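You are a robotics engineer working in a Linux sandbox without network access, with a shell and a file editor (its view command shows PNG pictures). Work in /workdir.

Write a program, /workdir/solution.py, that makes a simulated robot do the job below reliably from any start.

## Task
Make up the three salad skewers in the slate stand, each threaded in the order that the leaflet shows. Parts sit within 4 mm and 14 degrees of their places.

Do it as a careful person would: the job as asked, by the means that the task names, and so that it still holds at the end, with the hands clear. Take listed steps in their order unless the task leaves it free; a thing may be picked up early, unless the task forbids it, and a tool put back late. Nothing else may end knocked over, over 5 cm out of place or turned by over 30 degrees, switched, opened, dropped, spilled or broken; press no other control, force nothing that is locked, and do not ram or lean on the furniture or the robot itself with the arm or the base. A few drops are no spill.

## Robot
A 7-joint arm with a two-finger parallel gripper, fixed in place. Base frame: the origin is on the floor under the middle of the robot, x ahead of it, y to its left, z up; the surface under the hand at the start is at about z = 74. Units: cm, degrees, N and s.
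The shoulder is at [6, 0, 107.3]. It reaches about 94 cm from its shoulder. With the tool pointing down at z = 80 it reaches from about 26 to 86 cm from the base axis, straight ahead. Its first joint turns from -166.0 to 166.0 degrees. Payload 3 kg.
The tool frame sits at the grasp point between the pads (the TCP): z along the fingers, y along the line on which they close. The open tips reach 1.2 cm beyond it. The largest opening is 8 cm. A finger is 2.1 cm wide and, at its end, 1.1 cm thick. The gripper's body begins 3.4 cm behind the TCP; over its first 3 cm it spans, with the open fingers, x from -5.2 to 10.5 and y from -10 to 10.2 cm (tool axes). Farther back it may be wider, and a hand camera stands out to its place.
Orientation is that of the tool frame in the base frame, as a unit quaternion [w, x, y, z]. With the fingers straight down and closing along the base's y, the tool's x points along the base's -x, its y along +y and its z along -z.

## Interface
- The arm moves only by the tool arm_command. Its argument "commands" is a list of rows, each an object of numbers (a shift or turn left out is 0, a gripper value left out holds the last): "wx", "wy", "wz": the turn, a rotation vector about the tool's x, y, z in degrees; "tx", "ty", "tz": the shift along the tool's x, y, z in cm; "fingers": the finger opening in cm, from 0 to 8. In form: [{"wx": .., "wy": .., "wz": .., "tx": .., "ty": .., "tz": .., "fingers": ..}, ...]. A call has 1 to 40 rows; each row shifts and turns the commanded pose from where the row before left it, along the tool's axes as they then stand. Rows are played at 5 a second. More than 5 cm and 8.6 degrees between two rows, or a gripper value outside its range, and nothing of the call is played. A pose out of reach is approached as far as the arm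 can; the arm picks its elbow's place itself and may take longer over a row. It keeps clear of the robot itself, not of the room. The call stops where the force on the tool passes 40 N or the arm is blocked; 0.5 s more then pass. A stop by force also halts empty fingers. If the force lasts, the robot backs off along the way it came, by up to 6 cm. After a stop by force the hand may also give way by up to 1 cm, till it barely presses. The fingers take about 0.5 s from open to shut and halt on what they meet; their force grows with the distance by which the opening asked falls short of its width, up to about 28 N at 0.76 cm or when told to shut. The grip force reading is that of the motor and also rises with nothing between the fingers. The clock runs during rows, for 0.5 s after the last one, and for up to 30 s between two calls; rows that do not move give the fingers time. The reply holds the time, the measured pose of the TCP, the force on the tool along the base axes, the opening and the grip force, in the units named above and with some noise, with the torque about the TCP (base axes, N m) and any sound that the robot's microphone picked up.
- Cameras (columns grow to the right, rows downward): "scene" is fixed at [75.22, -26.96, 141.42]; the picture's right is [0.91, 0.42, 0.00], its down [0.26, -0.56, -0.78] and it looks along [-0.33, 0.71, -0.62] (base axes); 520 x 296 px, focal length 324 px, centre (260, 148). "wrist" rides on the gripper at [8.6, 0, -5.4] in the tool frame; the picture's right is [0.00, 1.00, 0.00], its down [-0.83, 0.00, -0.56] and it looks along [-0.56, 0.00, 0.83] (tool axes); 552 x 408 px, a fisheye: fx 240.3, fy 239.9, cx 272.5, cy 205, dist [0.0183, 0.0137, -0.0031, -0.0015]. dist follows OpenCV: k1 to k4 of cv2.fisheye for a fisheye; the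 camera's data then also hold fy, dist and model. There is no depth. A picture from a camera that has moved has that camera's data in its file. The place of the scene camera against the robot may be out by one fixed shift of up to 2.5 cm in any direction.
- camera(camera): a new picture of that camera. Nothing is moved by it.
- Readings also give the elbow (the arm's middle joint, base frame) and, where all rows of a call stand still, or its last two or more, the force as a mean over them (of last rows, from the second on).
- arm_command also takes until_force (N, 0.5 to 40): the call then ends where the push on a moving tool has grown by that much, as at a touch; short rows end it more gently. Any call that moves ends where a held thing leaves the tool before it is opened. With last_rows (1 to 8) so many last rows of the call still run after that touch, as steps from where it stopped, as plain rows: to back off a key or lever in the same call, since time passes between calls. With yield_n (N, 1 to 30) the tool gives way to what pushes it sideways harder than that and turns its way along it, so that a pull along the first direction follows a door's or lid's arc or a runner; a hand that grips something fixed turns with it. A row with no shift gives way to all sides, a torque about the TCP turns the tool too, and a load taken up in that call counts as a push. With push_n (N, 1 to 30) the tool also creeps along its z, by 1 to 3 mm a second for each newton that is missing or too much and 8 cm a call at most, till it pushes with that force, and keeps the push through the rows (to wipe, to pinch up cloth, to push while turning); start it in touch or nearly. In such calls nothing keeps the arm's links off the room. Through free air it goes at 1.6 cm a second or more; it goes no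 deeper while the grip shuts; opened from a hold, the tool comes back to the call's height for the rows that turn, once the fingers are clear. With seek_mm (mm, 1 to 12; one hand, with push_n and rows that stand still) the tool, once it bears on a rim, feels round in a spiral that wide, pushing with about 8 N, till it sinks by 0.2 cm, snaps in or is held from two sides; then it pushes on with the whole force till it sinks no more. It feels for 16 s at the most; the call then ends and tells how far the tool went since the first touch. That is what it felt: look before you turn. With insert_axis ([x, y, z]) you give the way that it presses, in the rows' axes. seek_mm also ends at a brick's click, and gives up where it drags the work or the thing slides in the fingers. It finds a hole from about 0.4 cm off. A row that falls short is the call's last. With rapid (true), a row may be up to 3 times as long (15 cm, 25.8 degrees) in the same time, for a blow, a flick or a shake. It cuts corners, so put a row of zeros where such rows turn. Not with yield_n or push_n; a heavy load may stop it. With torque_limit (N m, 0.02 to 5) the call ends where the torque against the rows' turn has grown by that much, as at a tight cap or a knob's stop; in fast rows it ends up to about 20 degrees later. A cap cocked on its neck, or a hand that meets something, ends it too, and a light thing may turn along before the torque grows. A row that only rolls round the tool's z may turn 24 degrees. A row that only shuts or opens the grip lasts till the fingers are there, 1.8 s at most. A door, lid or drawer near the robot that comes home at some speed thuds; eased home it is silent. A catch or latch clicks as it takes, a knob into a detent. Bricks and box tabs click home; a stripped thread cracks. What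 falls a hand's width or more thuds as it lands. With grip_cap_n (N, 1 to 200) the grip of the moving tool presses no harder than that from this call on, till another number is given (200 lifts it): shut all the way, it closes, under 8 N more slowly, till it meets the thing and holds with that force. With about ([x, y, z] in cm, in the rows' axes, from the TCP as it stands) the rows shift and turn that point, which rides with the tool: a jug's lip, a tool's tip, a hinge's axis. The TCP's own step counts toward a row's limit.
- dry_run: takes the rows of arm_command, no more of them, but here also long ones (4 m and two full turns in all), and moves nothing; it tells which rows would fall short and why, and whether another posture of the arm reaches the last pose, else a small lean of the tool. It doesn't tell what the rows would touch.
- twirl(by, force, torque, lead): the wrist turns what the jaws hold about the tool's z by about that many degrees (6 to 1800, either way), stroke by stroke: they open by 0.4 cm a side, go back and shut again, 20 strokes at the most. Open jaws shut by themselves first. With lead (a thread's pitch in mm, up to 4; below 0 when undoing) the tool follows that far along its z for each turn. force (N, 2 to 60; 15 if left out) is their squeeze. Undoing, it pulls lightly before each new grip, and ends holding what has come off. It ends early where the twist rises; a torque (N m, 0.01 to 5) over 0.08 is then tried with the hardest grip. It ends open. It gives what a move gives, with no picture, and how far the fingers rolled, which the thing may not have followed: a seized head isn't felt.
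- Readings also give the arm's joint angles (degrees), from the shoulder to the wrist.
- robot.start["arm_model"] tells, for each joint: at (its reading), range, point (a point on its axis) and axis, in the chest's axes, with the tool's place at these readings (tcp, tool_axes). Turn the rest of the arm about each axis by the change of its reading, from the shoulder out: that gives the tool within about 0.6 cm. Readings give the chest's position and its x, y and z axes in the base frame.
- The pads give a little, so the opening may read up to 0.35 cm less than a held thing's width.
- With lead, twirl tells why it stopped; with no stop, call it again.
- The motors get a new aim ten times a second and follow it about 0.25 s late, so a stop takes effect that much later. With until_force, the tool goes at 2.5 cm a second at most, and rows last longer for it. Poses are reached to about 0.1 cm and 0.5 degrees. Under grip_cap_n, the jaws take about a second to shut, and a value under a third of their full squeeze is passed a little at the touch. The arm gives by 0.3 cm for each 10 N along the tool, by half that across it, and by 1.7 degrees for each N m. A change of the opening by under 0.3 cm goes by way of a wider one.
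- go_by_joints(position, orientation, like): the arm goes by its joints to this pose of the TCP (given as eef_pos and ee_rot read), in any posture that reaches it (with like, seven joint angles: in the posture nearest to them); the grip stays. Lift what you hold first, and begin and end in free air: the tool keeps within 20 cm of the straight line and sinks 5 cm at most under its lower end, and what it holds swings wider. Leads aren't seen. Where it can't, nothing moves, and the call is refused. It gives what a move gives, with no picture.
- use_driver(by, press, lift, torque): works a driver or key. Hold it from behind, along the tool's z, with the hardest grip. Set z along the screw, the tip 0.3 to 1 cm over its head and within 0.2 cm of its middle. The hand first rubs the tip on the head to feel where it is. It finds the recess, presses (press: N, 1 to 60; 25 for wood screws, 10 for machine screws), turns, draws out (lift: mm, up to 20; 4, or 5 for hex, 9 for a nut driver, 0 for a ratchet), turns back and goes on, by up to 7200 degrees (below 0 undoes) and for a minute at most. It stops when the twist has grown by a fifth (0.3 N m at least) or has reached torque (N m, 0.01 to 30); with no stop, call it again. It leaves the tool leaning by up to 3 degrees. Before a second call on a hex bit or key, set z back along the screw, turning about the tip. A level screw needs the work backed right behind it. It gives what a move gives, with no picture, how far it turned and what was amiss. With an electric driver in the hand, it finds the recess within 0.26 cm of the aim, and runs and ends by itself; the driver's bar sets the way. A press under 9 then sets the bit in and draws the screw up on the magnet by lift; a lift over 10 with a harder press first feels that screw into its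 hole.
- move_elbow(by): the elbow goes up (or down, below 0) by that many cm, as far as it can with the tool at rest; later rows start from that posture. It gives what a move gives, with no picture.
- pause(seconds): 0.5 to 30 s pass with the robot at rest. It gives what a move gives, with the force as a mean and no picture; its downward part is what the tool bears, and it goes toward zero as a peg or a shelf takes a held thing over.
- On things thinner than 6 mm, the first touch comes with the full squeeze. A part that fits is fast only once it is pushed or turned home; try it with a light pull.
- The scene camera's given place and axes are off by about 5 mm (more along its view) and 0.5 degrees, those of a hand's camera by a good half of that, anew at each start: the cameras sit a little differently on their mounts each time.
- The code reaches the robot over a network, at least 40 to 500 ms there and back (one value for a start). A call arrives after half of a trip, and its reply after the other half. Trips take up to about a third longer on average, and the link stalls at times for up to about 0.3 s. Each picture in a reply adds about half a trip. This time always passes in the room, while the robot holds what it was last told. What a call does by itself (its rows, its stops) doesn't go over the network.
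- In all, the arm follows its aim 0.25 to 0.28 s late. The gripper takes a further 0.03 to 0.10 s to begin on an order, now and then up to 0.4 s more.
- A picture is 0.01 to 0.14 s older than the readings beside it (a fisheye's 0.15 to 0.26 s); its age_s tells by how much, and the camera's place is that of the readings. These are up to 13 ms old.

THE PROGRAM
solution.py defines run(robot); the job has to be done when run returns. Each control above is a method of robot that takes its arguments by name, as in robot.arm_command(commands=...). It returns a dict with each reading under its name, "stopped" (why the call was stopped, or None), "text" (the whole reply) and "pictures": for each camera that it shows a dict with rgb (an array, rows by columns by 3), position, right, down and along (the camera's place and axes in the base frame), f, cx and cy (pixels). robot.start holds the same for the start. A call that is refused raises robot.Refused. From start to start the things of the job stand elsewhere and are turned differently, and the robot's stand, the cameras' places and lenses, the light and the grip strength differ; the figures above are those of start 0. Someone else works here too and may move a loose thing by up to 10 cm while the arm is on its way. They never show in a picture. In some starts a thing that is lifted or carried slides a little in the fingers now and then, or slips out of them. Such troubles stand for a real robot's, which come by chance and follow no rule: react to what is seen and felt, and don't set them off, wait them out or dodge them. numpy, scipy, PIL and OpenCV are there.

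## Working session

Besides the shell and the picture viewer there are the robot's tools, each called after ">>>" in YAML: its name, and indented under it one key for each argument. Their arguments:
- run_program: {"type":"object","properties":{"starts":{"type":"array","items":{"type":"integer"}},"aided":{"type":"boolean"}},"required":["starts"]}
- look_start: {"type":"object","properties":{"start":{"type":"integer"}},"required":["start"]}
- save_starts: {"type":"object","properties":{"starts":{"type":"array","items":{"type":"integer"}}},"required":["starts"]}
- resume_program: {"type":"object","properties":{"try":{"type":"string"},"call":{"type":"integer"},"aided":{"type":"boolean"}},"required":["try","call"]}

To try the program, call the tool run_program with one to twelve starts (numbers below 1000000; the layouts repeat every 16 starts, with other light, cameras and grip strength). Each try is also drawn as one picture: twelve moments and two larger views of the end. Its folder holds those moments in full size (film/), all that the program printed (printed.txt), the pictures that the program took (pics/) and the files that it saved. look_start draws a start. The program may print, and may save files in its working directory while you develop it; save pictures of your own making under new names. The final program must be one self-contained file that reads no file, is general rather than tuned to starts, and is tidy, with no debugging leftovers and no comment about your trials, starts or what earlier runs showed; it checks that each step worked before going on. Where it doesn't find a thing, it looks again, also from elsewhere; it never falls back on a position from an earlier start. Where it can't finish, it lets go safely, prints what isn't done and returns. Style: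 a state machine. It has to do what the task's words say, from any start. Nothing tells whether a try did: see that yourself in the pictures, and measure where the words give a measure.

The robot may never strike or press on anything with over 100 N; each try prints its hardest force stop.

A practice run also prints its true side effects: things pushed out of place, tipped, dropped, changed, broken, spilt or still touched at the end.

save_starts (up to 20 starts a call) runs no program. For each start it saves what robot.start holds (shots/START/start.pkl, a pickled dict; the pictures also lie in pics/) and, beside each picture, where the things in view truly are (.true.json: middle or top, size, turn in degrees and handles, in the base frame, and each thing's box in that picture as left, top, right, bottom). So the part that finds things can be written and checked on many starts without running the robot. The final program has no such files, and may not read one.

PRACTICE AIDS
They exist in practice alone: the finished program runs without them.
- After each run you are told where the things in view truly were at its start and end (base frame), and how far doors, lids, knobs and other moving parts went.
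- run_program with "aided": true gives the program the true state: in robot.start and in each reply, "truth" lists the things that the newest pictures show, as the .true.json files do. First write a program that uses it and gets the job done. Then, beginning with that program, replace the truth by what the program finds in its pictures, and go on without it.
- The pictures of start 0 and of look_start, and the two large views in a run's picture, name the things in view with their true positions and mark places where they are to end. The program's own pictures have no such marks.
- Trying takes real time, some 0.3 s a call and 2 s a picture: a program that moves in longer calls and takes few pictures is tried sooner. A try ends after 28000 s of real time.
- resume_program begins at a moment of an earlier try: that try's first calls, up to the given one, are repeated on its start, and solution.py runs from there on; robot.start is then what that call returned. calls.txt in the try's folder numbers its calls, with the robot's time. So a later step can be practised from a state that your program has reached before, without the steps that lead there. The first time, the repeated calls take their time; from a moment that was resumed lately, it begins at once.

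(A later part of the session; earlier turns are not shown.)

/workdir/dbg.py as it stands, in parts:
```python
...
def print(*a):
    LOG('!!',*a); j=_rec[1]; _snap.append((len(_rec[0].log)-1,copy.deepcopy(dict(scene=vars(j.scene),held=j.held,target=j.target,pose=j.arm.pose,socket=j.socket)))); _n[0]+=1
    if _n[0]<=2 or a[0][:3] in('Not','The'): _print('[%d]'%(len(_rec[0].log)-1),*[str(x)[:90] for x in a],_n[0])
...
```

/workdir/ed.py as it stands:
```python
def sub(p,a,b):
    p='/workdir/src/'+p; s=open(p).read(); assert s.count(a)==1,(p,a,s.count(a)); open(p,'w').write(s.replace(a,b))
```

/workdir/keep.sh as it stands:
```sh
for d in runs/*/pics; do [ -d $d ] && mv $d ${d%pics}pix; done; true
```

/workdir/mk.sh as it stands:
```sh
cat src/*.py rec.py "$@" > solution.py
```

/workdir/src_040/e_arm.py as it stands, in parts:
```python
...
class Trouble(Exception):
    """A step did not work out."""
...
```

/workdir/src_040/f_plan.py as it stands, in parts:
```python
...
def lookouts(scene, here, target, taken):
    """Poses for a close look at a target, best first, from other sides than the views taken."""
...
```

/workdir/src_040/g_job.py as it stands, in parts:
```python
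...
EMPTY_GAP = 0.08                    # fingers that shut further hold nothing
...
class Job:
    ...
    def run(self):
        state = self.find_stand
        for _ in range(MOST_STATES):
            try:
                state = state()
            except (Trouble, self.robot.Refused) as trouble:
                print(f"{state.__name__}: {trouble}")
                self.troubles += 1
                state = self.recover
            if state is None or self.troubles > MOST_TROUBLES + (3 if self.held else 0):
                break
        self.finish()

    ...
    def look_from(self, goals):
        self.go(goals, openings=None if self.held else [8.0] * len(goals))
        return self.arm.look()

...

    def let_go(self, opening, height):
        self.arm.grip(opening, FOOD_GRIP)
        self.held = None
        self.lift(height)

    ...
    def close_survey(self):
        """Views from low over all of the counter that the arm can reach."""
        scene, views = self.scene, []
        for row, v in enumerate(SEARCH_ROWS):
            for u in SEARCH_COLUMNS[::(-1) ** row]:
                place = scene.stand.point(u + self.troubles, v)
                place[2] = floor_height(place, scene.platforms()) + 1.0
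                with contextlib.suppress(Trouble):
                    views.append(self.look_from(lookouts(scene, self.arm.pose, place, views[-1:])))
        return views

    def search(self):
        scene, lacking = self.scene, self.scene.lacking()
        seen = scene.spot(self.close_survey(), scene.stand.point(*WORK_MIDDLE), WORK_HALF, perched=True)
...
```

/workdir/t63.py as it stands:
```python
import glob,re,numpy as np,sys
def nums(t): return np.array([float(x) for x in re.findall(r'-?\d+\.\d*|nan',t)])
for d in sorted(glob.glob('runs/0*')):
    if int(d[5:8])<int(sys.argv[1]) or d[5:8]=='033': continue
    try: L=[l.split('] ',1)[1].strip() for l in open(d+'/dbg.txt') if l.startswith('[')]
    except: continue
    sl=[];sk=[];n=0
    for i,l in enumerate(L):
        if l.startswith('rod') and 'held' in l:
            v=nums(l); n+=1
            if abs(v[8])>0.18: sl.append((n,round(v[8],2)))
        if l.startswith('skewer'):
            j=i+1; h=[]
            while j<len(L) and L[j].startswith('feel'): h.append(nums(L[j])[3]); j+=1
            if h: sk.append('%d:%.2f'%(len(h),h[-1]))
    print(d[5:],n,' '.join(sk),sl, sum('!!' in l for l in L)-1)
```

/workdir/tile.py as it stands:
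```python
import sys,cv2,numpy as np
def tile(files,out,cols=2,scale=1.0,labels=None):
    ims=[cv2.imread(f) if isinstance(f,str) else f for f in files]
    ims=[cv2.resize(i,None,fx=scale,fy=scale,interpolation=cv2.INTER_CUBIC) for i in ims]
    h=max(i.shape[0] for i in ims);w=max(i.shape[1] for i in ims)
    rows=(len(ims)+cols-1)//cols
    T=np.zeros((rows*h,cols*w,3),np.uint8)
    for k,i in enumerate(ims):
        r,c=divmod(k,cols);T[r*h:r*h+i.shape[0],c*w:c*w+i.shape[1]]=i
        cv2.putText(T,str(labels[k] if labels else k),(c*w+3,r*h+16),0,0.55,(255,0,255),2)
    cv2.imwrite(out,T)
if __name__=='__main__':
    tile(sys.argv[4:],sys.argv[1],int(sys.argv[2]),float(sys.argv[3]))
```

>>> run_program:
  starts: [405,430,431,432,433,434,435,436,438,439,440,444]

```text
start 405: the program ran to its end; ended at 1270 s after 848 calls; force stops 0; side effects: none; picture: runs/040_start405/film.png
truly, at the start (base frame, cm): steel skewer middle [1.5, 71.5, 82.5], turned 31.0 degrees; steel skewer middle [5.3, 73.8, 82.5], turned 31.0 degrees; steel skewer middle [9.2, 76.0, 82.5], turned 31.0 degrees; cucumber chunk middle [70.6, 34.5, 74.7], turned 124.0 degrees; cheese cube middle [52.2, 20.2, 76.2], turned 103.0 degrees; cherry tomato middle [68.1, 40.4, 75.1], turned -107.0 degrees; carrot chunk middle [57.3, 27.7, 75.8], turned -88.0 degrees; black olive middle [35.5, 37.9, 76.2], turned -29.0 degrees; carrot chunk middle [45.1, 30.3, 75.8], turned 141.0 degrees; cherry tomato middle [46.1, 54.9, 76.3], turned 13.0 degrees; cucumber chunk middle [64.6, 49.5, 74.7], turned 40.0 degrees; black olive middle [42.8, 16.8, 74.9], turned 132.0 degrees; cheese cube middle [39.0, 20.6, 75.0], turned 53.0 degrees; cheese cube middle [54.4, 47.3,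 76.2], turned -129.0 degrees; black olive middle [34.2, 48.1, 75.0], turned 179.0 degrees; carrot chunk middle [63.1, 57.0, 74.6], turned 165.0 degrees
truly, at the end (base frame, cm): steel skewer middle [15.5, 62.2, 82.5], turned -45.0 degrees; cucumber chunk middle [21.2, 56.5, 83.3], turned 33.0 degrees; cheese cube middle [26.8, 50.9, 80.0], turned 135.0 degrees; cherry tomato middle [15.6, 62.3, 83.5], turned -112.0 degrees; carrot chunk middle [15.5, 62.2, 85.3], turned 52.0 degrees; cherry tomato middle [21.2, 56.6, 81.4], turned -31.0 degrees; cucumber chunk middle [15.5, 62.2, 79.7], turned 135.0 degrees; black olive middle [15.6, 62.3, 87.0], turned -165.0 degrees; cheese cube middle [15.6, 62.2, 81.4], turned 45.0 degrees; cheese cube middle [21.2, 56.5, 87.1], turned -45.0 degrees; black olive middle [21.2, 56.5, 85.0], turned -92.0 degrees; carrot chunk middle [21.3, 56.5, 79.6], turned 140.0 degrees; cucumber chunk middle [26.8, 50.8, 85.1], turned 94.0 degrees; cherry tomato middle [26.9, 50.9, 86.9], turned -143.0 degrees; slate stand middle [21.2, 56.6, 75.7], turned -45.0 degrees; white garnish board middle [47.7, 36.4, 74.6], turned -45.0 degrees
[848] The three skewers are made up. 1

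start 430: the program ran to its end; ended at 1057 s after 653 calls; force stops 0; side effects: none; picture: runs/040_start430/film.png
truly, at the start (base frame, cm): steel skewer middle [48.3, 56.7, 82.5], turned 13.0 degrees; steel skewer middle [52.7, 57.7, 82.5], turned 13.0 degrees; steel skewer middle [57.1, 58.7, 82.5], turned 13.0 degrees; cucumber chunk middle [64.7, 12.9, 75.9], turned 95.0 degrees; cheese cube middle [62.0, -6.6, 76.2], turned 19.0 degrees; cherry tomato middle [41.8, 3.8, 75.1], turned -37.0 degrees; carrot chunk middle [70.8, 26.3, 74.6], turned 25.0 degrees; black olive middle [57.0, -12.8, 76.2], turned 2.0 degrees; carrot chunk middle [48.8, 9.8, 75.8], turned -2.0 degrees; cherry tomato middle [68.7, -18.0, 75.3], turned -130.0 degrees; cucumber chunk middle [79.3, -5.2, 74.7], turned 13.0 degrees; black olive middle [78.6, 5.3, 75.0], turned -25.0 degrees; cheese cube middle [69.9, 19.3, 75.0], turned 8.0 degrees; cheese cube middle [67.3, -3.0, 76.2], turned -89.0 degrees; black olive middle [44.3, 18.2, 75.0], turned -3.0 degrees; carrot chunk middle [49.2, 18.7, 75.2], turned 6.0 degrees
truly, at the end (base frame, cm): steel skewer middle [55.0, 43.0, 82.5], turned 90.0 degrees; cucumber chunk middle [55.0, 43.0, 79.7], turned 6.0 degrees; cheese cube middle [55.1, 27.0, 80.0], turned 90.0 degrees; black olive middle [55.1, 43.0, 87.0], turned 113.0 degrees; carrot chunk middle [55.0, 35.0, 79.6], turned -53.0 degrees; cherry tomato middle [55.0, 42.9, 83.5], turned -157.0 degrees; cucumber chunk middle [55.1, 27.1, 85.1], turned 103.0 degrees; black olive middle [55.0, 35.0, 85.0], turned -24.0 degrees; cheese cube middle [55.0, 35.0, 87.1], turned -85.0 degrees; cheese cube middle [54.9, 43.0, 81.4], turned 1.0 degrees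; carrot chunk middle [55.0, 43.0, 85.3], turned -24.0 degrees; cucumber chunk middle [55.1, 34.9, 83.3], turned -162.0 degrees; cherry tomato middle [55.1, 27.0, 86.9], turned 153.0 degrees; slate stand middle [55.0, 35.0, 75.7], turned -90.0 degrees; white garnish board middle [59.5, 2.0, 74.6], turned -90.0 degrees; skewer leaflet middle [89.2, 42.1, 87.3], turned -83.0 degrees
[653] The three skewers are made up. 1

start 431: the program ran to its end; ended at 1238 s after 728 calls; force stops 0; side effects: none; picture: runs/040_start431/film.png
truly, at the start (base frame, cm): steel skewer middle [0.0, 69.8, 82.5], turned 15.0 degrees; steel skewer middle [4.3, 71.0, 82.5], turned 15.0 degrees; steel skewer middle [8.7, 72.1, 82.5], turned 15.0 degrees; cucumber chunk middle [32.0, 44.6, 74.7], turned -169.0 degrees; cheese cube middle [44.1, 31.7, 76.2], turned 157.0 degrees; cherry tomato middle [58.8, 40.9, 75.1], turned 44.0 degrees; carrot chunk middle [20.6, 71.0, 74.6], turned 7.0 degrees; black olive middle [4.0, 42.9, 75.0], turned 99.0 degrees; carrot chunk middle [18.1, 35.1, 74.6], turned -76.0 degrees; cherry tomato middle [55.2, 13.5, 75.2], turned -148.0 degrees; cucumber chunk middle [51.3, 27.3, 75.9], turned -137.0 degrees; black olive middle [10.0, 40.7, 75.0], turned 2.0 degrees; cheese cube middle [62.6, 32.0, 75.0], turned 23.0 degrees; cheese cube middle [19.7, 25.7, 75.0], turned 36.0 degrees; black olive middle [33.9, 34.5, 76.2], turned -39.0 degrees; carrot chunk middle [34.8, 9.5, 74.6], turned -139.0 degrees
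truly, at the end (base frame, cm): steel skewer middle [8.5, 55.2, 82.5], turned 135.0 degrees; cucumber chunk middle [8.5, 55.1, 79.7], turned 97.0 degrees; cheese cube middle [8.5, 55.2, 81.4], turned 45.0 degrees; cherry tomato middle [19.7, 43.8, 86.9], turned 134.0 degrees; carrot chunk middle [19.8, 43.9, 83.7], turned -122.0 degrees; black olive middle [19.8, 43.9, 82.0], turned 78.0 degrees; carrot chunk middle [8.5, 55.2, 85.3], turned -154.0 degrees; cherry tomato middle [14.2, 49.5, 81.4], turned -158.0 degrees; cucumber chunk middle [14.2, 49.6, 83.3], turned -47.0 degrees; black olive middle [14.2, 49.5, 85.0], turned -3.0 degrees; cheese cube middle [14.2, 49.6, 87.1], turned -135.0 degrees; cheese cube middle [19.8, 43.9, 80.0], turned -132.0 degrees; black olive middle [8.5, 55.2, 87.0], turned -112.0 degrees; carrot chunk middle [14.2, 49.5, 79.6], turned -139.0 degrees; cucumber chunk middle [19.8, 43.9, 85.1], turned 130.0 degrees; cherry tomato middle [8.5, 55.2, 83.5], turned -24.0 degrees
[728] The three skewers are made up. 1

start 432: the program ran to its end; ended at 1180 s after 690 calls; force stops 0; side effects: none; picture: runs/040_start432/film.png
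truly, at the start (base frame, cm): steel skewer middle [12.4, 61.1, 82.5], turned 69.0 degrees; steel skewer middle [14.0, 65.3, 82.5], turned 69.0 degrees; steel skewer middle [15.6, 69.5, 82.5], turned 69.0 degrees; cucumber chunk middle [55.6, 50.1, 75.9], turned -80.0 degrees; cheese cube middle [79.0, 36.8, 75.0], turned 164.0 degrees; cherry tomato middle [54.7, 39.3, 76.3], turned -171.0 degrees; carrot chunk middle [50.8, 14.7, 74.6], turned -68.0 degrees; black olive middle [49.4, 41.1, 76.2], turned -125.0 degrees; carrot chunk middle [63.3, 12.8, 74.6], turned -3.0 degrees; cherry tomato middle [45.6, 34.4, 76.3], turned -79.0 degrees; cucumber chunk middle [72.0, 48.1, 74.7], turned 110.0 degrees; black olive middle [42.9, 24.3, 75.0], turned 155.0 degrees; cheese cube middle [41.9, 54.2, 75.0], turned 12.0 degrees; cheese cube middle [55.9, 18.4, 76.2], turned -35.0 degrees; black olive middle [55.9, 27.8, 76.2], turned 175.0 degrees; carrot chunk middle [39.3, 28.4, 75.2], turned -42.0 degrees
truly, at the end (base frame, cm): steel skewer middle [26.2, 58.7, 82.5], turned -45.0 degrees; cucumber chunk middle [26.2, 58.7, 79.7], turned -170.0 degrees; cheese cube middle [31.9, 53.1, 87.1], turned 45.0 degrees; cherry tomato middle [37.6, 47.5, 86.9], turned 99.0 degrees; carrot chunk middle [31.9, 53.0, 79.6], turned 144.0 degrees; black olive middle [26.2, 58.8, 87.0], turned 157.0 degrees; cucumber chunk middle [37.6, 47.4, 85.1], turned -46.0 degrees; cheese cube middle [26.2, 58.7, 81.4], turned -45.0 degrees; cheese cube middle [37.5, 47.4, 80.0], turned -136.0 degrees; black olive middle [31.9, 53.1, 85.0], turned 84.0 degrees; carrot chunk middle [26.3, 58.7, 85.3], turned -24.0 degrees; cucumber chunk middle [31.9, 53.1, 83.3], turned 170.0 degrees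; cherry tomato middle [26.2, 58.8, 83.5], turned 34.0 degrees; slate stand middle [31.8, 53.0, 75.7], turned -45.0 degrees; white garnish board middle [58.3, 32.9, 74.6], turned -45.0 degrees; skewer leaflet middle [59.0, 77.3, 87.3], turned -39.0 degrees
[690] The three skewers are made up. 1

start 433: the program ran to its end; ended at 1069 s after 581 calls; force stops 0; side effects: none; picture: runs/040_start433/film.png
truly, at the start (base frame, cm): steel skewer middle [1.0, 75.4, 82.5], turned 64.0 degrees; steel skewer middle [2.9, 79.5, 82.5], turned 64.0 degrees; steel skewer middle [4.9, 83.5, 82.5], turned 64.0 degrees; cucumber chunk middle [33.2, 63.7, 74.7], turned 146.0 degrees; cheese cube middle [28.7, 38.7, 75.0], turned 171.0 degrees; cherry tomato middle [50.3, 40.0, 76.3], turned 110.0 degrees; carrot chunk middle [33.5, 75.4, 74.6], turned -33.0 degrees; black olive middle [41.1, 27.6, 75.0], turned -70.0 degrees; carrot chunk middle [43.5, 40.9, 75.8], turned 8.0 degrees; cherry tomato middle [40.0, 56.3, 76.3], turned -42.0 degrees; cucumber chunk middle [35.6, 42.0, 75.9], turned 125.0 degrees; black olive middle [61.1, 38.6, 76.2], turned 155.0 degrees; cheese cube middle [64.0, 51.3, 75.0], turned 92.0 degrees; cheese cube middle [57.5, 48.7, 76.2], turned -29.0 degrees; black olive middle [49.0, 58.1, 76.2], turned 115.0 degrees; carrot chunk middle [61.9, 46.7, 75.8], turned 177.0 degrees
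truly, at the end (base frame, cm): steel skewer middle [15.5, 69.3, 82.5], turned -45.0 degrees; cucumber chunk middle [26.8, 58.0, 85.1], turned 62.0 degrees; cheese cube middle [26.8, 58.0, 80.0], turned 135.0 degrees; cherry tomato middle [15.5, 69.3, 83.5], turned 22.0 degrees; carrot chunk middle [21.2, 63.7, 79.6], turned 177.0 degrees; black olive middle [15.5, 69.3, 87.0], turned 114.0 degrees; carrot chunk middle [26.9, 58.0, 83.7], turned 98.0 degrees; cherry tomato middle [21.2, 63.6, 81.4], turned -132.0 degrees; cucumber chunk middle [15.5, 69.3, 79.7], turned 34.0 degrees; black olive middle [21.1, 63.6, 85.0], turned 66.0 degrees; cheese cube middle [21.2, 63.7, 87.1], turned 135.0 degrees; cheese cube middle [15.5, 69.3, 81.4], turned 45.0 degrees; black olive middle [26.8, 58.0, 82.0], turned 56.0 degrees; carrot chunk middle [15.5, 69.2, 85.3], turned 122.0 degrees; cucumber chunk middle [21.2, 63.6, 83.3], turned 11.0 degrees; cherry tomato middle [26.8, 58.0, 86.9], turned -172.0 degrees
[581] The three skewers are made up. 1

start 434: the program ran to its end; ended at 975 s after 604 calls; force stops 0; side effects: none; picture: runs/040_start434/film.png
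truly, at the start (base frame, cm): steel skewer middle [9.5, 71.8, 82.5], turned 11.0 degrees; steel skewer middle [13.9, 72.6, 82.5], turned 11.0 degrees; steel skewer middle [18.3, 73.5, 82.5], turned 11.0 degrees; cucumber chunk middle [54.9, 16.1, 75.9], turned 70.0 degrees; cheese cube middle [45.5, 53.5, 75.0], turned -128.0 degrees; cherry tomato middle [75.1, 35.8, 75.1], turned -163.0 degrees; carrot chunk middle [23.3, 67.8, 74.6], turned -1.0 degrees; black olive middle [14.7, 48.5, 75.0], turned 75.0 degrees; carrot chunk middle [50.9, 44.4, 75.8], turned -163.0 degrees; cherry tomato middle [37.3, 55.6, 75.1], turned 167.0 degrees; cucumber chunk middle [35.3, 33.2, 75.9], turned -160.0 degrees; black olive middle [60.2, 44.8, 76.2], turned -57.0 degrees; cheese cube middle [65.1, 33.1, 76.2], turned -140.0 degrees; cheese cube middle [43.2, 49.3, 75.0], turned 173.0 degrees; black olive middle [25.7, 32.5, 75.0], turned 118.0 degrees; carrot chunk middle [38.2, 23.4, 75.3], turned 126.0 degrees
truly, at the end (base frame, cm): steel skewer middle [19.1, 58.7, 82.5], turned -44.0 degrees; cucumber chunk middle [24.7, 52.9, 83.3], turned -23.0 degrees; cheese cube middle [24.8, 53.1, 87.1], turned 135.0 degrees; cherry tomato middle [30.4, 47.4, 86.9], turned -88.0 degrees; carrot chunk middle [19.2, 58.7, 85.3], turned -62.0 degrees; black olive middle [19.2, 58.7, 87.0], turned 73.0 degrees; cucumber chunk middle [19.1, 58.7, 79.7], turned 130.0 degrees; cheese cube middle [30.3, 47.4, 80.0], turned 136.0 degrees; cheese cube middle [19.2, 58.7, 81.4], turned 45.0 degrees; black olive middle [24.8, 53.0, 85.0], turned 118.0 degrees; carrot chunk middle [24.7, 53.1, 79.6], turned 28.0 degrees; cucumber chunk middle [30.4, 47.4, 85.1], turned -6.0 degrees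; cherry tomato middle [19.1, 58.8, 83.5], turned -89.0 degrees; slate stand middle [24.7, 53.0, 75.7], turned -45.0 degrees; white garnish board middle [51.3, 32.9, 74.6], turned -45.0 degrees; skewer leaflet middle [50.6, 78.4, 87.3], turned -55.0 degrees
[78] plant_skewer: the held thing touches too early 1
[604] The three skewers are made up. 2

start 435: the program ran to its end; ended at 1079 s after 700 calls; force stops 0; side effects: none; picture: runs/040_start435/film.png
truly, at the start (base frame, cm): steel skewer middle [4.9, 76.8, 82.5], turned 42.0 degrees; steel skewer middle [8.3, 79.8, 82.5], turned 42.0 degrees; steel skewer middle [11.7, 82.8, 82.5], turned 42.0 degrees; cucumber chunk middle [65.1, 33.0, 75.9], turned 44.0 degrees; cheese cube middle [55.7, 48.9, 76.2], turned 134.0 degrees; cherry tomato middle [21.3, 53.0, 75.1], turned -166.0 degrees; carrot chunk middle [66.1, 62.4, 74.6], turned 115.0 degrees; black olive middle [41.4, 24.3, 75.0], turned 68.0 degrees; carrot chunk middle [53.4, 37.0, 75.8], turned 56.0 degrees; cherry tomato middle [40.7, 48.2, 76.3], turned -61.0 degrees; cucumber chunk middle [35.7, 42.8, 75.9], turned -146.0 degrees; black olive middle [37.1, 29.8, 75.0], turned -109.0 degrees; cheese cube middle [69.9, 34.3, 75.0], turned 98.0 degrees; cheese cube middle [49.2, 48.1, 76.2], turned -93.0 degrees; black olive middle [45.3, 32.2, 76.2], turned -177.0 degrees; carrot chunk middle [24.9, 46.4, 74.6], turned 104.0 degrees
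truly, at the end (base frame, cm): steel skewer middle [19.1, 65.7, 82.5], turned -45.0 degrees; cucumber chunk middle [24.8, 60.1, 83.3], turned -62.0 degrees; cheese cube middle [19.1, 65.8, 81.4], turned 45.0 degrees; cherry tomato middle [30.4, 54.4, 86.9], turned -73.0 degrees; carrot chunk middle [19.2, 65.8, 85.3], turned -10.0 degrees; black olive middle [19.2, 65.8, 87.0], turned -97.0 degrees; cherry tomato middle [24.8, 60.1, 81.4], turned -119.0 degrees; cucumber chunk middle [19.1, 65.8, 79.7], turned 100.0 degrees; cheese cube middle [24.8, 60.1, 87.1], turned -45.0 degrees; cheese cube middle [30.4, 54.4, 80.0], turned -45.0 degrees; black olive middle [24.8, 60.1, 85.0], turned 93.0 degrees; carrot chunk middle [24.8, 60.1, 79.6], turned 94.0 degrees; cucumber chunk middle [30.3, 54.4, 85.1], turned 21.0 degrees; cherry tomato middle [19.2, 65.8, 83.5], turned -34.0 degrees; slate stand middle [24.7, 60.1, 75.7], turned -45.0 degrees; white garnish board middle [51.3, 40.0, 74.6], turned -45.0 degrees
[700] The three skewers are made up. 1

start 436: the program ran to its end; ended at 1008 s after 664 calls; force stops 0; side effects: none; picture: runs/040_start436/film.png
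truly, at the start (base frame, cm): steel skewer middle [-2.0, 71.3, 82.5], turned 77.0 degrees; steel skewer middle [-1.0, 75.7, 82.5], turned 77.0 degrees; steel skewer middle [0.1, 80.1, 82.5], turned 77.0 degrees; cucumber chunk middle [26.5, 54.9, 74.7], turned 20.0 degrees; cheese cube middle [24.3, 61.2, 75.0], turned -30.0 degrees; cherry tomato middle [23.9, 28.4, 75.2], turned 140.0 degrees; carrot chunk middle [45.5, 20.9, 75.8], turned 37.0 degrees; black olive middle [28.7, 60.1, 75.0], turned -140.0 degrees; carrot chunk middle [67.8, 46.2, 74.6], turned -83.0 degrees; cherry tomato middle [65.5, 28.7, 75.1], turned -127.0 degrees; cucumber chunk middle [36.1, 61.4, 74.7], turned -57.0 degrees; black olive middle [34.2, 50.4, 76.2], turned 152.0 degrees; cheese cube middle [48.7, 52.5, 75.0], turned 86.0 degrees; cheese cube middle [32.5, 20.9, 75.0], turned 2.0 degrees; black olive middle [36.3, 30.8, 76.2], turned -105.0 degrees; carrot chunk middle [33.8, 34.1, 75.8], turned 144.0 degrees
truly, at the end (base frame, cm): steel skewer middle [8.5, 62.2, 82.5], turned 135.0 degrees; cucumber chunk middle [19.8, 50.9, 85.1], turned -76.0 degrees; cheese cube middle [8.5, 62.3, 81.4], turned -46.0 degrees; black olive middle [8.4, 62.2, 87.0], turned -101.0 degrees; carrot chunk middle [8.6, 62.3, 85.3], turned 18.0 degrees; cherry tomato middle [19.8, 51.0, 86.9], turned 143.0 degrees; cucumber chunk middle [14.2, 56.6, 83.3], turned 157.0 degrees; black olive middle [14.2, 56.6, 85.0], turned 61.0 degrees; cheese cube middle [14.1, 56.5, 87.1], turned 45.0 degrees; cheese cube middle [19.7, 51.0, 80.0], turned -45.0 degrees; carrot chunk middle [14.2, 56.6, 79.6], turned 73.0 degrees; cucumber chunk middle [8.4, 62.2, 79.7], turned -114.0 degrees; cherry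 tomato middle [8.5, 62.3, 83.5], turned 169.0 degrees; slate stand middle [14.1, 56.6, 75.7], turned -45.0 degrees; white garnish board middle [40.7, 36.4, 74.6], turned -45.0 degrees; skewer leaflet middle [39.4, 81.1, 87.3], turned -42.0 degrees
[664] The three skewers are made up. 1

start 438: the program ran to its end; ended at 876 s after 601 calls; force stops 0; side effects: none; picture: runs/040_start438/film.png
truly, at the start (base frame, cm): steel skewer middle [2.8, 71.7, 82.5], turned 73.0 degrees; steel skewer middle [4.2, 76.0, 82.5], turned 73.0 degrees; steel skewer middle [5.5, 80.2, 82.5], turned 73.0 degrees; cucumber chunk middle [39.1, 46.1, 75.9], turned 20.0 degrees; cheese cube middle [11.1, 41.1, 75.0], turned -65.0 degrees; cherry tomato middle [28.2, 24.3, 75.1], turned 116.0 degrees; carrot chunk middle [37.7, 30.3, 75.8], turned 167.0 degrees; black olive middle [40.7, 25.1, 76.2], turned 70.0 degrees; carrot chunk middle [16.2, 44.2, 74.6], turned -158.0 degrees; cherry tomato middle [27.9, 68.9, 75.1], turned 25.0 degrees; cucumber chunk middle [57.9, 41.9, 74.7], turned 135.0 degrees; black olive middle [34.6, 57.8, 75.0], turned 109.0 degrees; cheese cube middle [34.7, 36.7, 76.2], turned 116.0 degrees; cheese cube middle [36.7, 53.0, 76.2], turned -67.0 degrees; black olive middle [39.9, 35.5, 76.2], turned -26.0 degrees; carrot chunk middle [28.0, 41.6, 75.8], turned -52.0 degrees
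truly, at the end (base frame, cm): steel skewer middle [8.5, 62.2, 82.5], turned 135.0 degrees; cucumber chunk middle [8.5, 62.2, 79.7], turned -69.0 degrees; cheese cube middle [8.5, 62.3, 81.4], turned -44.0 degrees; carrot chunk middle [8.5, 62.3, 85.3], turned 116.0 degrees; cherry tomato middle [19.7, 50.9, 86.9], turned 16.0 degrees; cucumber chunk middle [14.1, 56.6, 83.3], turned 146.0 degrees; black olive middle [8.5, 62.2, 87.0], turned 60.0 degrees; cheese cube middle [19.8, 50.9, 80.0], turned 46.0 degrees; cheese cube middle [14.1, 56.5, 87.1], turned -135.0 degrees; black olive middle [14.2, 56.6, 85.0], turned -117.0 degrees; carrot chunk middle [14.1, 56.6, 79.6], turned -112.0 degrees; cucumber chunk middle [19.8, 50.9, 85.1], turned 165.0 degrees; cherry tomato middle [8.5, 62.2, 83.5], turned 113.0 degrees; slate stand middle [14.1, 56.6, 75.7], turned -45.0 degrees; skewer leaflet middle [41.9, 75.1, 87.3], turned -42.0 degrees; white garnish board middle [39.3, 36.8, 74.6], turned -45.0 degrees
[601] The three skewers are made up. 1

start 439: the program ran to its end; ended at 1008 s after 680 calls; force stops 0; side effects: none; picture: runs/040_start439/film.png
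truly, at the start (base frame, cm): steel skewer middle [44.8, 59.3, 82.5], turned 16.0 degrees; steel skewer middle [49.2, 60.5, 82.5], turned 16.0 degrees; steel skewer middle [53.5, 61.7, 82.5], turned 16.0 degrees; cucumber chunk middle [61.7, 9.0, 75.9], turned 167.0 degrees; cheese cube middle [54.8, 32.3, 75.0], turned 61.0 degrees; cherry tomato middle [34.8, 26.7, 75.1], turned -65.0 degrees; carrot chunk middle [43.2, -17.2, 75.8], turned 130.0 degrees; black olive middle [57.8, -11.4, 76.2], turned 32.0 degrees; carrot chunk middle [36.2, -16.5, 75.8], turned 51.0 degrees; cherry tomato middle [38.8, -6.9, 76.3], turned 18.0 degrees; cucumber chunk middle [67.2, -12.8, 74.7], turned 78.0 degrees; black olive middle [46.1, -10.9, 76.2], turned -100.0 degrees; cheese cube middle [34.2, 22.1, 75.0], turned -164.0 degrees; cheese cube middle [50.0, -7.1, 76.2], turned 115.0 degrees; black olive middle [53.5, -14.1, 76.2], turned -73.0 degrees; carrot chunk middle [57.9, 16.6, 74.6], turned -113.0 degrees
truly, at the end (base frame, cm): steel skewer middle [45.0, 43.0, 82.5], turned -90.0 degrees; cucumber chunk middle [44.9, 43.0, 79.7], turned 77.0 degrees; cheese cube middle [44.9, 43.1, 81.4], turned 90.0 degrees; cherry tomato middle [44.9, 27.0, 86.9], turned -69.0 degrees; carrot chunk middle [44.9, 43.0, 85.3], turned -6.0 degrees; black olive middle [45.0, 35.0, 85.0], turned 120.0 degrees; cherry tomato middle [44.9, 43.0, 83.5], turned -2.0 degrees; cucumber chunk middle [44.9, 35.0, 83.3], turned 152.0 degrees; black olive middle [44.9, 43.0, 87.0], turned 112.0 degrees; cheese cube middle [44.9, 35.1, 87.1], turned -180.0 degrees; cheese cube middle [45.0, 27.0, 80.0], turned 0.0 degrees; carrot chunk middle [44.9, 35.1, 79.6], turned 156.0 degrees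; cucumber chunk middle [44.9, 27.0, 85.1], turned 157.0 degrees; slate stand middle [45.0, 35.0, 75.7], turned -90.0 degrees; white garnish board middle [47.9, -2.8, 74.6], turned -89.0 degrees; skewer leaflet middle [77.9, 45.8, 87.3], turned -109.0 degrees
[680] The three skewers are made up. 1

start 440: the program ran to its end; ended at 1169 s after 812 calls; force stops 0; side effects: none; picture: runs/040_start440/film.png
truly, at the start (base frame, cm): steel skewer middle [10.2, 59.0, 82.5], turned 38.0 degrees; steel skewer middle [13.7, 61.8, 82.5], turned 38.0 degrees; steel skewer middle [17.2, 64.5, 82.5], turned 38.0 degrees; cucumber chunk middle [44.2, 53.0, 74.7], turned 98.0 degrees; cheese cube middle [53.2, 11.6, 76.2], turned 128.0 degrees; cherry tomato middle [38.0, 38.7, 75.3], turned -18.0 degrees; carrot chunk middle [52.4, 31.7, 75.8], turned 149.0 degrees; black olive middle [36.8, 50.6, 75.0], turned 107.0 degrees; carrot chunk middle [57.0, 20.1, 75.8], turned 154.0 degrees; cherry tomato middle [54.7, 47.2, 76.3], turned -40.0 degrees; cucumber chunk middle [78.6, 33.8, 74.7], turned -68.0 degrees; black olive middle [65.4, 12.2, 74.9], turned 43.0 degrees; cheese cube middle [35.2, 25.0, 75.0], turned 140.0 degrees; cheese cube middle [46.1, 14.3, 75.0], turned 99.0 degrees; black olive middle [67.1, 27.6, 76.2], turned 93.0 degrees; carrot chunk middle [55.4, 39.4, 75.8], turned 128.0 degrees
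truly, at the end (base frame, cm): steel skewer middle [22.6, 55.1, 82.5], turned -45.0 degrees; cucumber chunk middle [22.6, 55.1, 79.7], turned 48.0 degrees; cheese cube middle [33.9, 43.8, 80.0], turned -135.0 degrees; cherry tomato middle [33.9, 43.9, 86.9], turned 157.0 degrees; black olive middle [22.7, 55.1, 87.0], turned 151.0 degrees; carrot chunk middle [28.3, 49.4, 79.6], turned -114.0 degrees; cucumber chunk middle [28.3, 49.5, 83.3], turned -38.0 degrees; black olive middle [28.3, 49.5, 85.0], turned 67.0 degrees; cheese cube middle [28.2, 49.4, 87.1], turned 135.0 degrees; cheese cube middle [22.5, 55.1, 81.4], turned -45.0 degrees; carrot chunk middle [22.6, 55.1, 85.3], turned -144.0 degrees; cucumber chunk middle [33.9, 43.9, 85.1], turned -139.0 degrees; cherry tomato middle [22.7, 55.1, 83.5], turned -99.0 degrees; slate stand middle [28.3, 49.5, 75.7], turned -45.0 degrees; white garnish board middle [54.4, 30.1, 74.6], turned -44.0 degrees; white skewer holder middle [13.7, 61.7, 75.7], turned 38.0 degrees
[740] thread: the tip doesn't find the bore of the tomato 1
[812] The three skewers are made up. 2

start 444: the program ran to its end; ended at 951 s after 599 calls; force stops 0; side effects: none; picture: runs/040_start444/film.png
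truly, at the start (base frame, cm): steel skewer middle [18.6, 69.8, 82.5], turned 53.0 degrees; steel skewer middle [21.3, 73.4, 82.5], turned 53.0 degrees; steel skewer middle [24.0, 77.0, 82.5], turned 53.0 degrees; cucumber chunk middle [50.2, 44.1, 75.9], turned 37.0 degrees; cheese cube middle [68.1, 40.7, 75.0], turned 72.0 degrees; cherry tomato middle [32.0, 27.2, 75.1], turned 124.0 degrees; carrot chunk middle [43.8, 60.0, 74.6], turned -34.0 degrees; black olive middle [45.2, 15.5, 75.0], turned -67.0 degrees; carrot chunk middle [63.9, 19.4, 75.8], turned 151.0 degrees; cherry tomato middle [56.4, 19.9, 76.3], turned 9.0 degrees; cucumber chunk middle [72.8, 26.6, 75.9], turned -75.0 degrees; black olive middle [45.6, 53.4, 75.0], turned 75.0 degrees; cheese cube middle [27.3, 41.2, 75.0], turned -105.0 degrees; cheese cube middle [64.7, 38.4, 76.2], turned 150.0 degrees; black olive middle [73.0, 34.6, 75.0], turned 158.0 degrees; carrot chunk middle [44.9, 38.7, 75.8], turned 51.0 degrees
truly, at the end (base frame, cm): steel skewer middle [22.6, 55.1, 82.5], turned 135.0 degrees; cucumber chunk middle [22.6, 55.1, 79.7], turned 126.0 degrees; cheese cube middle [28.3, 49.5, 87.1], turned 45.0 degrees; cherry tomato middle [22.5, 55.1, 83.5], turned -74.0 degrees; carrot chunk middle [22.6, 55.1, 85.3], turned -68.0 degrees; black olive middle [28.3, 49.5, 85.0], turned -70.0 degrees; cucumber chunk middle [28.3, 49.4, 83.3], turned 16.0 degrees; cheese cube middle [33.9, 43.9, 80.0], turned -46.0 degrees; cheese cube middle [22.6, 55.1, 81.4], turned 136.0 degrees; black olive middle [22.6, 55.1, 87.0], turned 163.0 degrees; carrot chunk middle [28.3, 49.6, 79.6], turned -24.0 degrees; cucumber chunk middle [33.9, 43.8, 85.1], turned -108.0 degrees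; cherry tomato middle [33.9, 43.8, 86.9], turned -50.0 degrees; slate stand middle [28.3, 49.5, 75.7], turned -45.0 degrees; white garnish board middle [54.8, 29.3, 74.6], turned -45.0 degrees; skewer leaflet middle [54.4, 72.8, 87.3], turned -38.0 degrees
[599] The three skewers are made up. 1
```

```bash
cd /workdir && sh keep.sh; python t63.py 40 | sed 's/np.float64//g' | cut -c1-150; grep -n -B12 -A12 "doesn't find the bore" runs/040_start440/dbg.txt | cut -c1-170; grep -c search runs/040*/dbg.txt | tr '\n' ' '; grep -h gone runs/040*/dbg.txt
```

```text
040_start405 15 1:2.27 1:2.35 2:2.41 [(12, (0.2)), (14, (0.24))] 0
040_start430 15 1:2.34 2:2.21 2:2.39 [] 0
040_start431 15 1:2.39 5:2.34 1:2.21 [] 0
040_start432 15 1:2.48 1:2.35 1:2.35 [] 0
040_start433 15 1:2.36 1:2.29 1:2.38 [] 0
040_start434 15 2:-1.29 1:2.37 1:2.24 1:2.29 [] 1
040_start435 15 1:2.36 1:2.46 3:2.26 [(1, (-0.29)), (10, (-0.23))] 0
040_start436 15 1:2.39 1:2.27 1:2.18 [(5, (0.2))] 0
040_start438 15 1:2.40 1:2.37 1:2.47 [(3, (0.22)), (12, (0.19))] 0
040_start439 15 1:2.23 3:2.32 2:2.20 [(1, (0.24)), (2, (0.21)), (3, (0.41)), (8, (0.23)), (9, (0.27)), (10, (0.26)), (12, (0.2)), (13, (0.38))] 0
040_start440 16 4:2.38 1:2.35 1:2.33 [(16, (0.19))] 1
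040_start444 15 1:2.39 1:2.38 1:2.39 [] 0
93-[666 p133] feel 0.00 0.00 0.00 3.76 3.60
94-[670 p134] check [1.]
95-[676 p136] piece tomato [43.76 29.91 76.35] 0.00 2 2.00
96-[678 p136] grasp [ 43.74  29.92  76.65 135.    -5.  ] 3.80 nan
97-[690 p139] rod [-0.04 -0.04 12.65] held [ 0.02 -0.    0.31] [-0.01  0.08  0.14] [ 0.02  0.   -0.17]
98-[698 p139] feel 0.00 0.00 0.00 0.14 3.80
99-[703 p139] feel 0.17 0.00 0.00 0.16 3.80
100-[707 p139] feel -0.17 0.00 0.00 0.16 3.80
101-[718 p139] feel 0.00 0.15 0.00 0.15 3.80
102-[724 p139] feel 0.00 -0.15 0.00 0.13 3.80
103-[728 p139] feel 0.34 0.00 0.00 0.14 3.80
104-[739 p139] feel -0.34 0.00 0.00 0.18 3.80
105:[740 p139] !! thread: the tip doesn't find the bore of the tomato
106-[744 p139] put [54.36 26.61 76.81 45.   -5.28]
107-[754 p141] piece tomato [54.13 26.55 76.35] 0.00 2 2.00
108-[756 p141] grasp [ 54.11  26.57  76.65 135.    -5.  ] 3.80 nan
109-[767 p144] rod [-0.03  0.08 12.65] held [ 0.15 -0.    0.24] [-0.02  0.1   0.19] [ 0. -0. -0.]
110-[772 p144] feel 0.00 0.00 0.00 0.17 3.80
111-[782 p144] feel 0.17 0.00 0.00 3.68 3.80
112-[793 p147] check [0.97 0.97 0.99]
113-[799 p149] top match 0.95
114-[799 p149] inspect olive 0.01 -0.00 -0.16
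115-[805 p151] top match 0.90
116-[805 p151] inspect cheese -0.01 -0.16 -0.07
117-[811 p153] top match 0.97
runs/040_start405/dbg.txt:1 runs/040_start430/dbg.txt:0 runs/040_start431/dbg.txt:0 runs/040_start432/dbg.txt:0 runs/040_start433/dbg.txt:0 runs/040_start434/dbg.txt:0 runs/040_start435/dbg.txt:0 runs/040_start436/dbg.txt:0 runs/040_start438/dbg.txt:0 runs/040_start439/dbg.txt:0 runs/040_start440/dbg.txt:0 runs/040_start444/dbg.txt:0 
```

View /workdir/runs/040_start440/film.png

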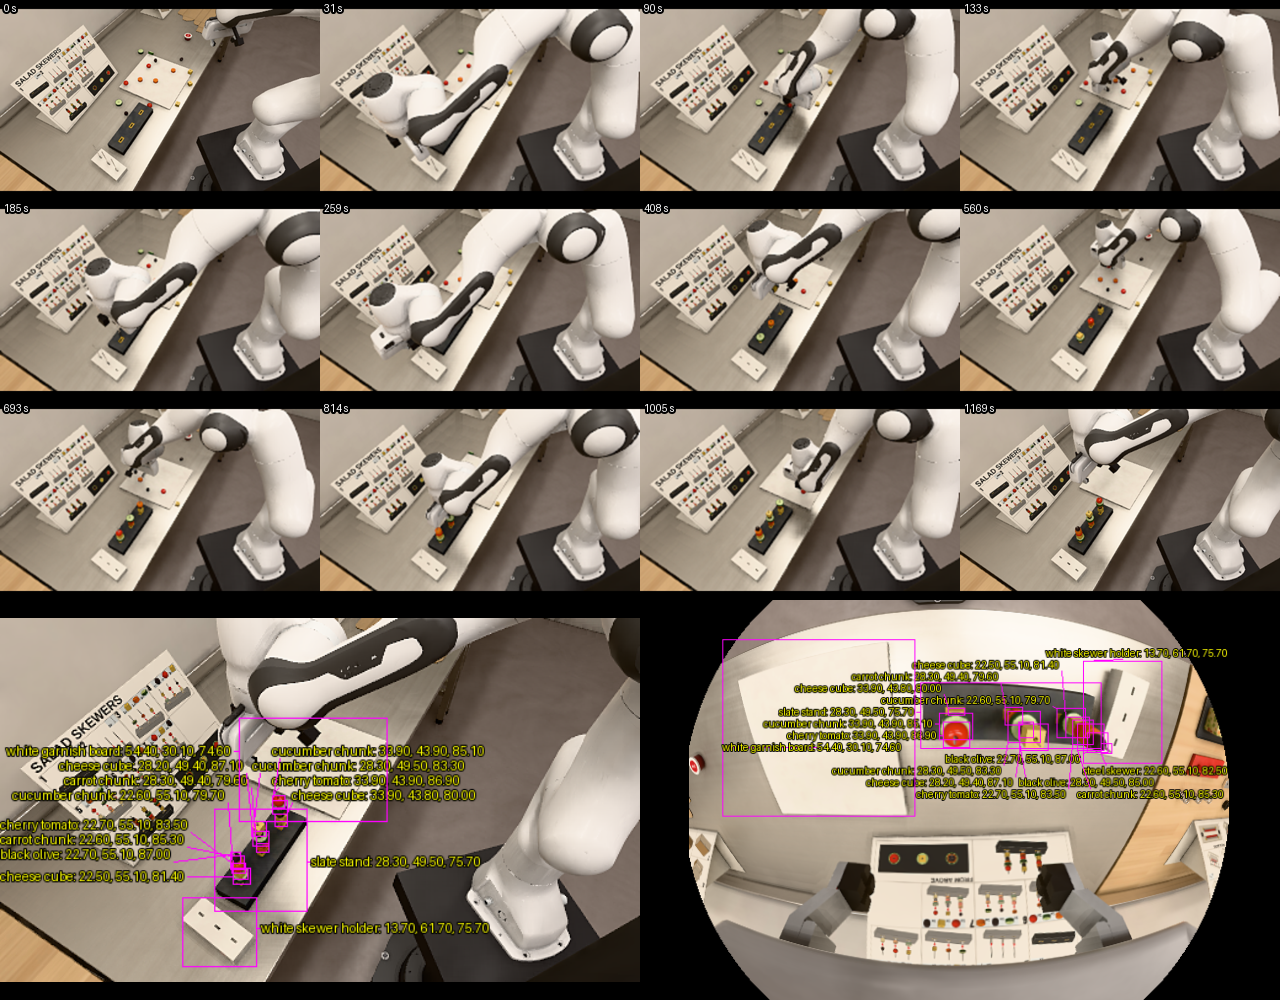

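```bash
cd /workdir && ls runs/025_start101/ runs/*start101*/pi* shots/101/pics 2>/dev/null | head -30; cat runs/025_start101/dbg.txt | head -5; python - <<'E'
import glob,cv2,numpy as np
F=sorted(glob.glob('runs/025_start101/pi*/*.png')+glob.glob('shots/101/pics/*.png')); print(len(F))
from tile import tile
W=[f for f in F if 'wrist' in f][:5]+[f for f in F if 'scene' in f][:1]
ims=[cv2.resize(cv2.imread(f),(552,408)) for f in W]
while len(ims)%3: ims.append(ims[0]*0)
cv2.imwrite('v/o.png',np.vstack([np.hstack(ims[i:i+3]) for i in range(0,len(ims),3)]))
E
```

```text
runs/025_start101/:
calls.txt
dbg.txt
film.png
log.pkl
meta.pkl
printed.txt
snap.pkl
solution.py

runs/033_start101/pix:
000_scene.json
000_scene.png
000_wrist.json
000_wrist.png
001_wrist.json
001_wrist.png
002_scene.json
002_scene.png
005_wrist.json
005_wrist.png
009_wrist.json
009_wrist.png
013_wrist.json
013_wrist.png
016_wrist.json
016_wrist.png
020_wrist.json
020_wrist.png
025_wrist.json
[49 p17] !! survey: the holder, the leaflet or the board doesn't show
[77 p26] !! survey: the holder, the leaflet or the board doesn't show
[108 p35] !! survey: the holder, the leaflet or the board doesn't show
[139 p44] !! survey: the holder, the leaflet or the board doesn't show
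[167 p53] !! survey: the holder, the leaflet or the board doesn't show
2
```

View /workdir/v/o.png

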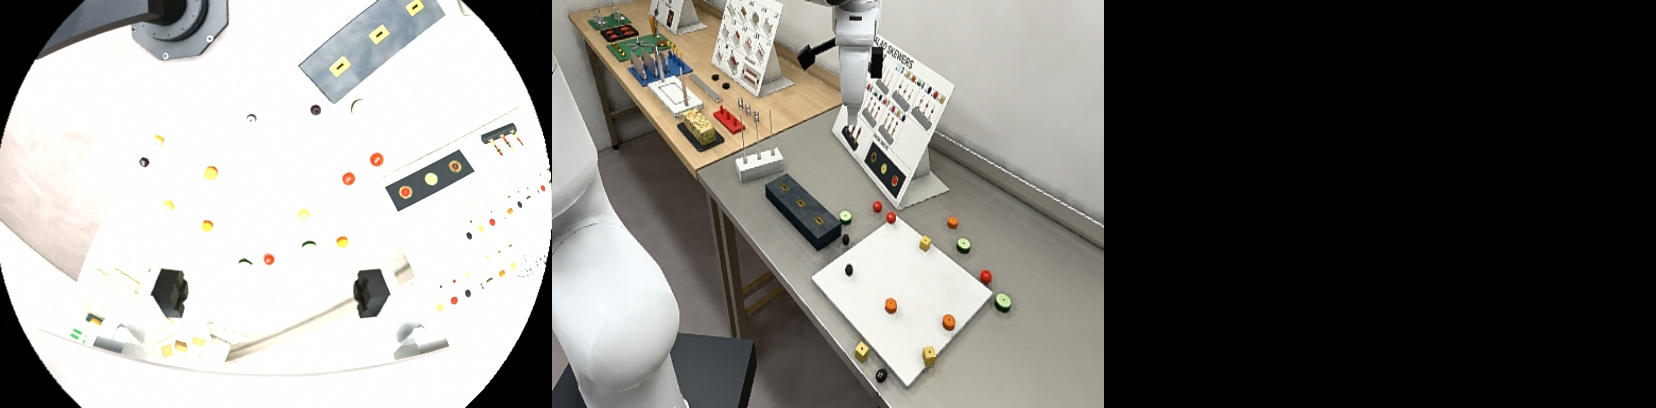

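```bash
cd /workdir && python - <<'E'
from ed import sub
sub('g_job.py','''    def let_go(self, opening, height):
''','''    def let_go(self, opening, height):
        if self.arm.gap < EMPTY_GAP:
            raise Trouble("the fingers are empty")
''')
sub('g_job.py','''            except (Trouble, self.robot.Refused) as trouble:
''','''            except (Trouble, self.robot.Refused, ValueError, cv2.error) as trouble:     # the last two: a fit broke down
''')
sub('g_job.py','''                    views.append(self.look_from(lookouts(scene, self.arm.pose, place, views[-1:])))
        return views
''','''                    views.append(self.look_from(lookouts(scene, self.arm.pose, place, views[-1:])))
        if not views:
            raise Trouble("the hand can't get near the counter")
        return views
''')
E
sh mk.sh dbg.py && python -c "import solution"
```

```text
(no output)
```

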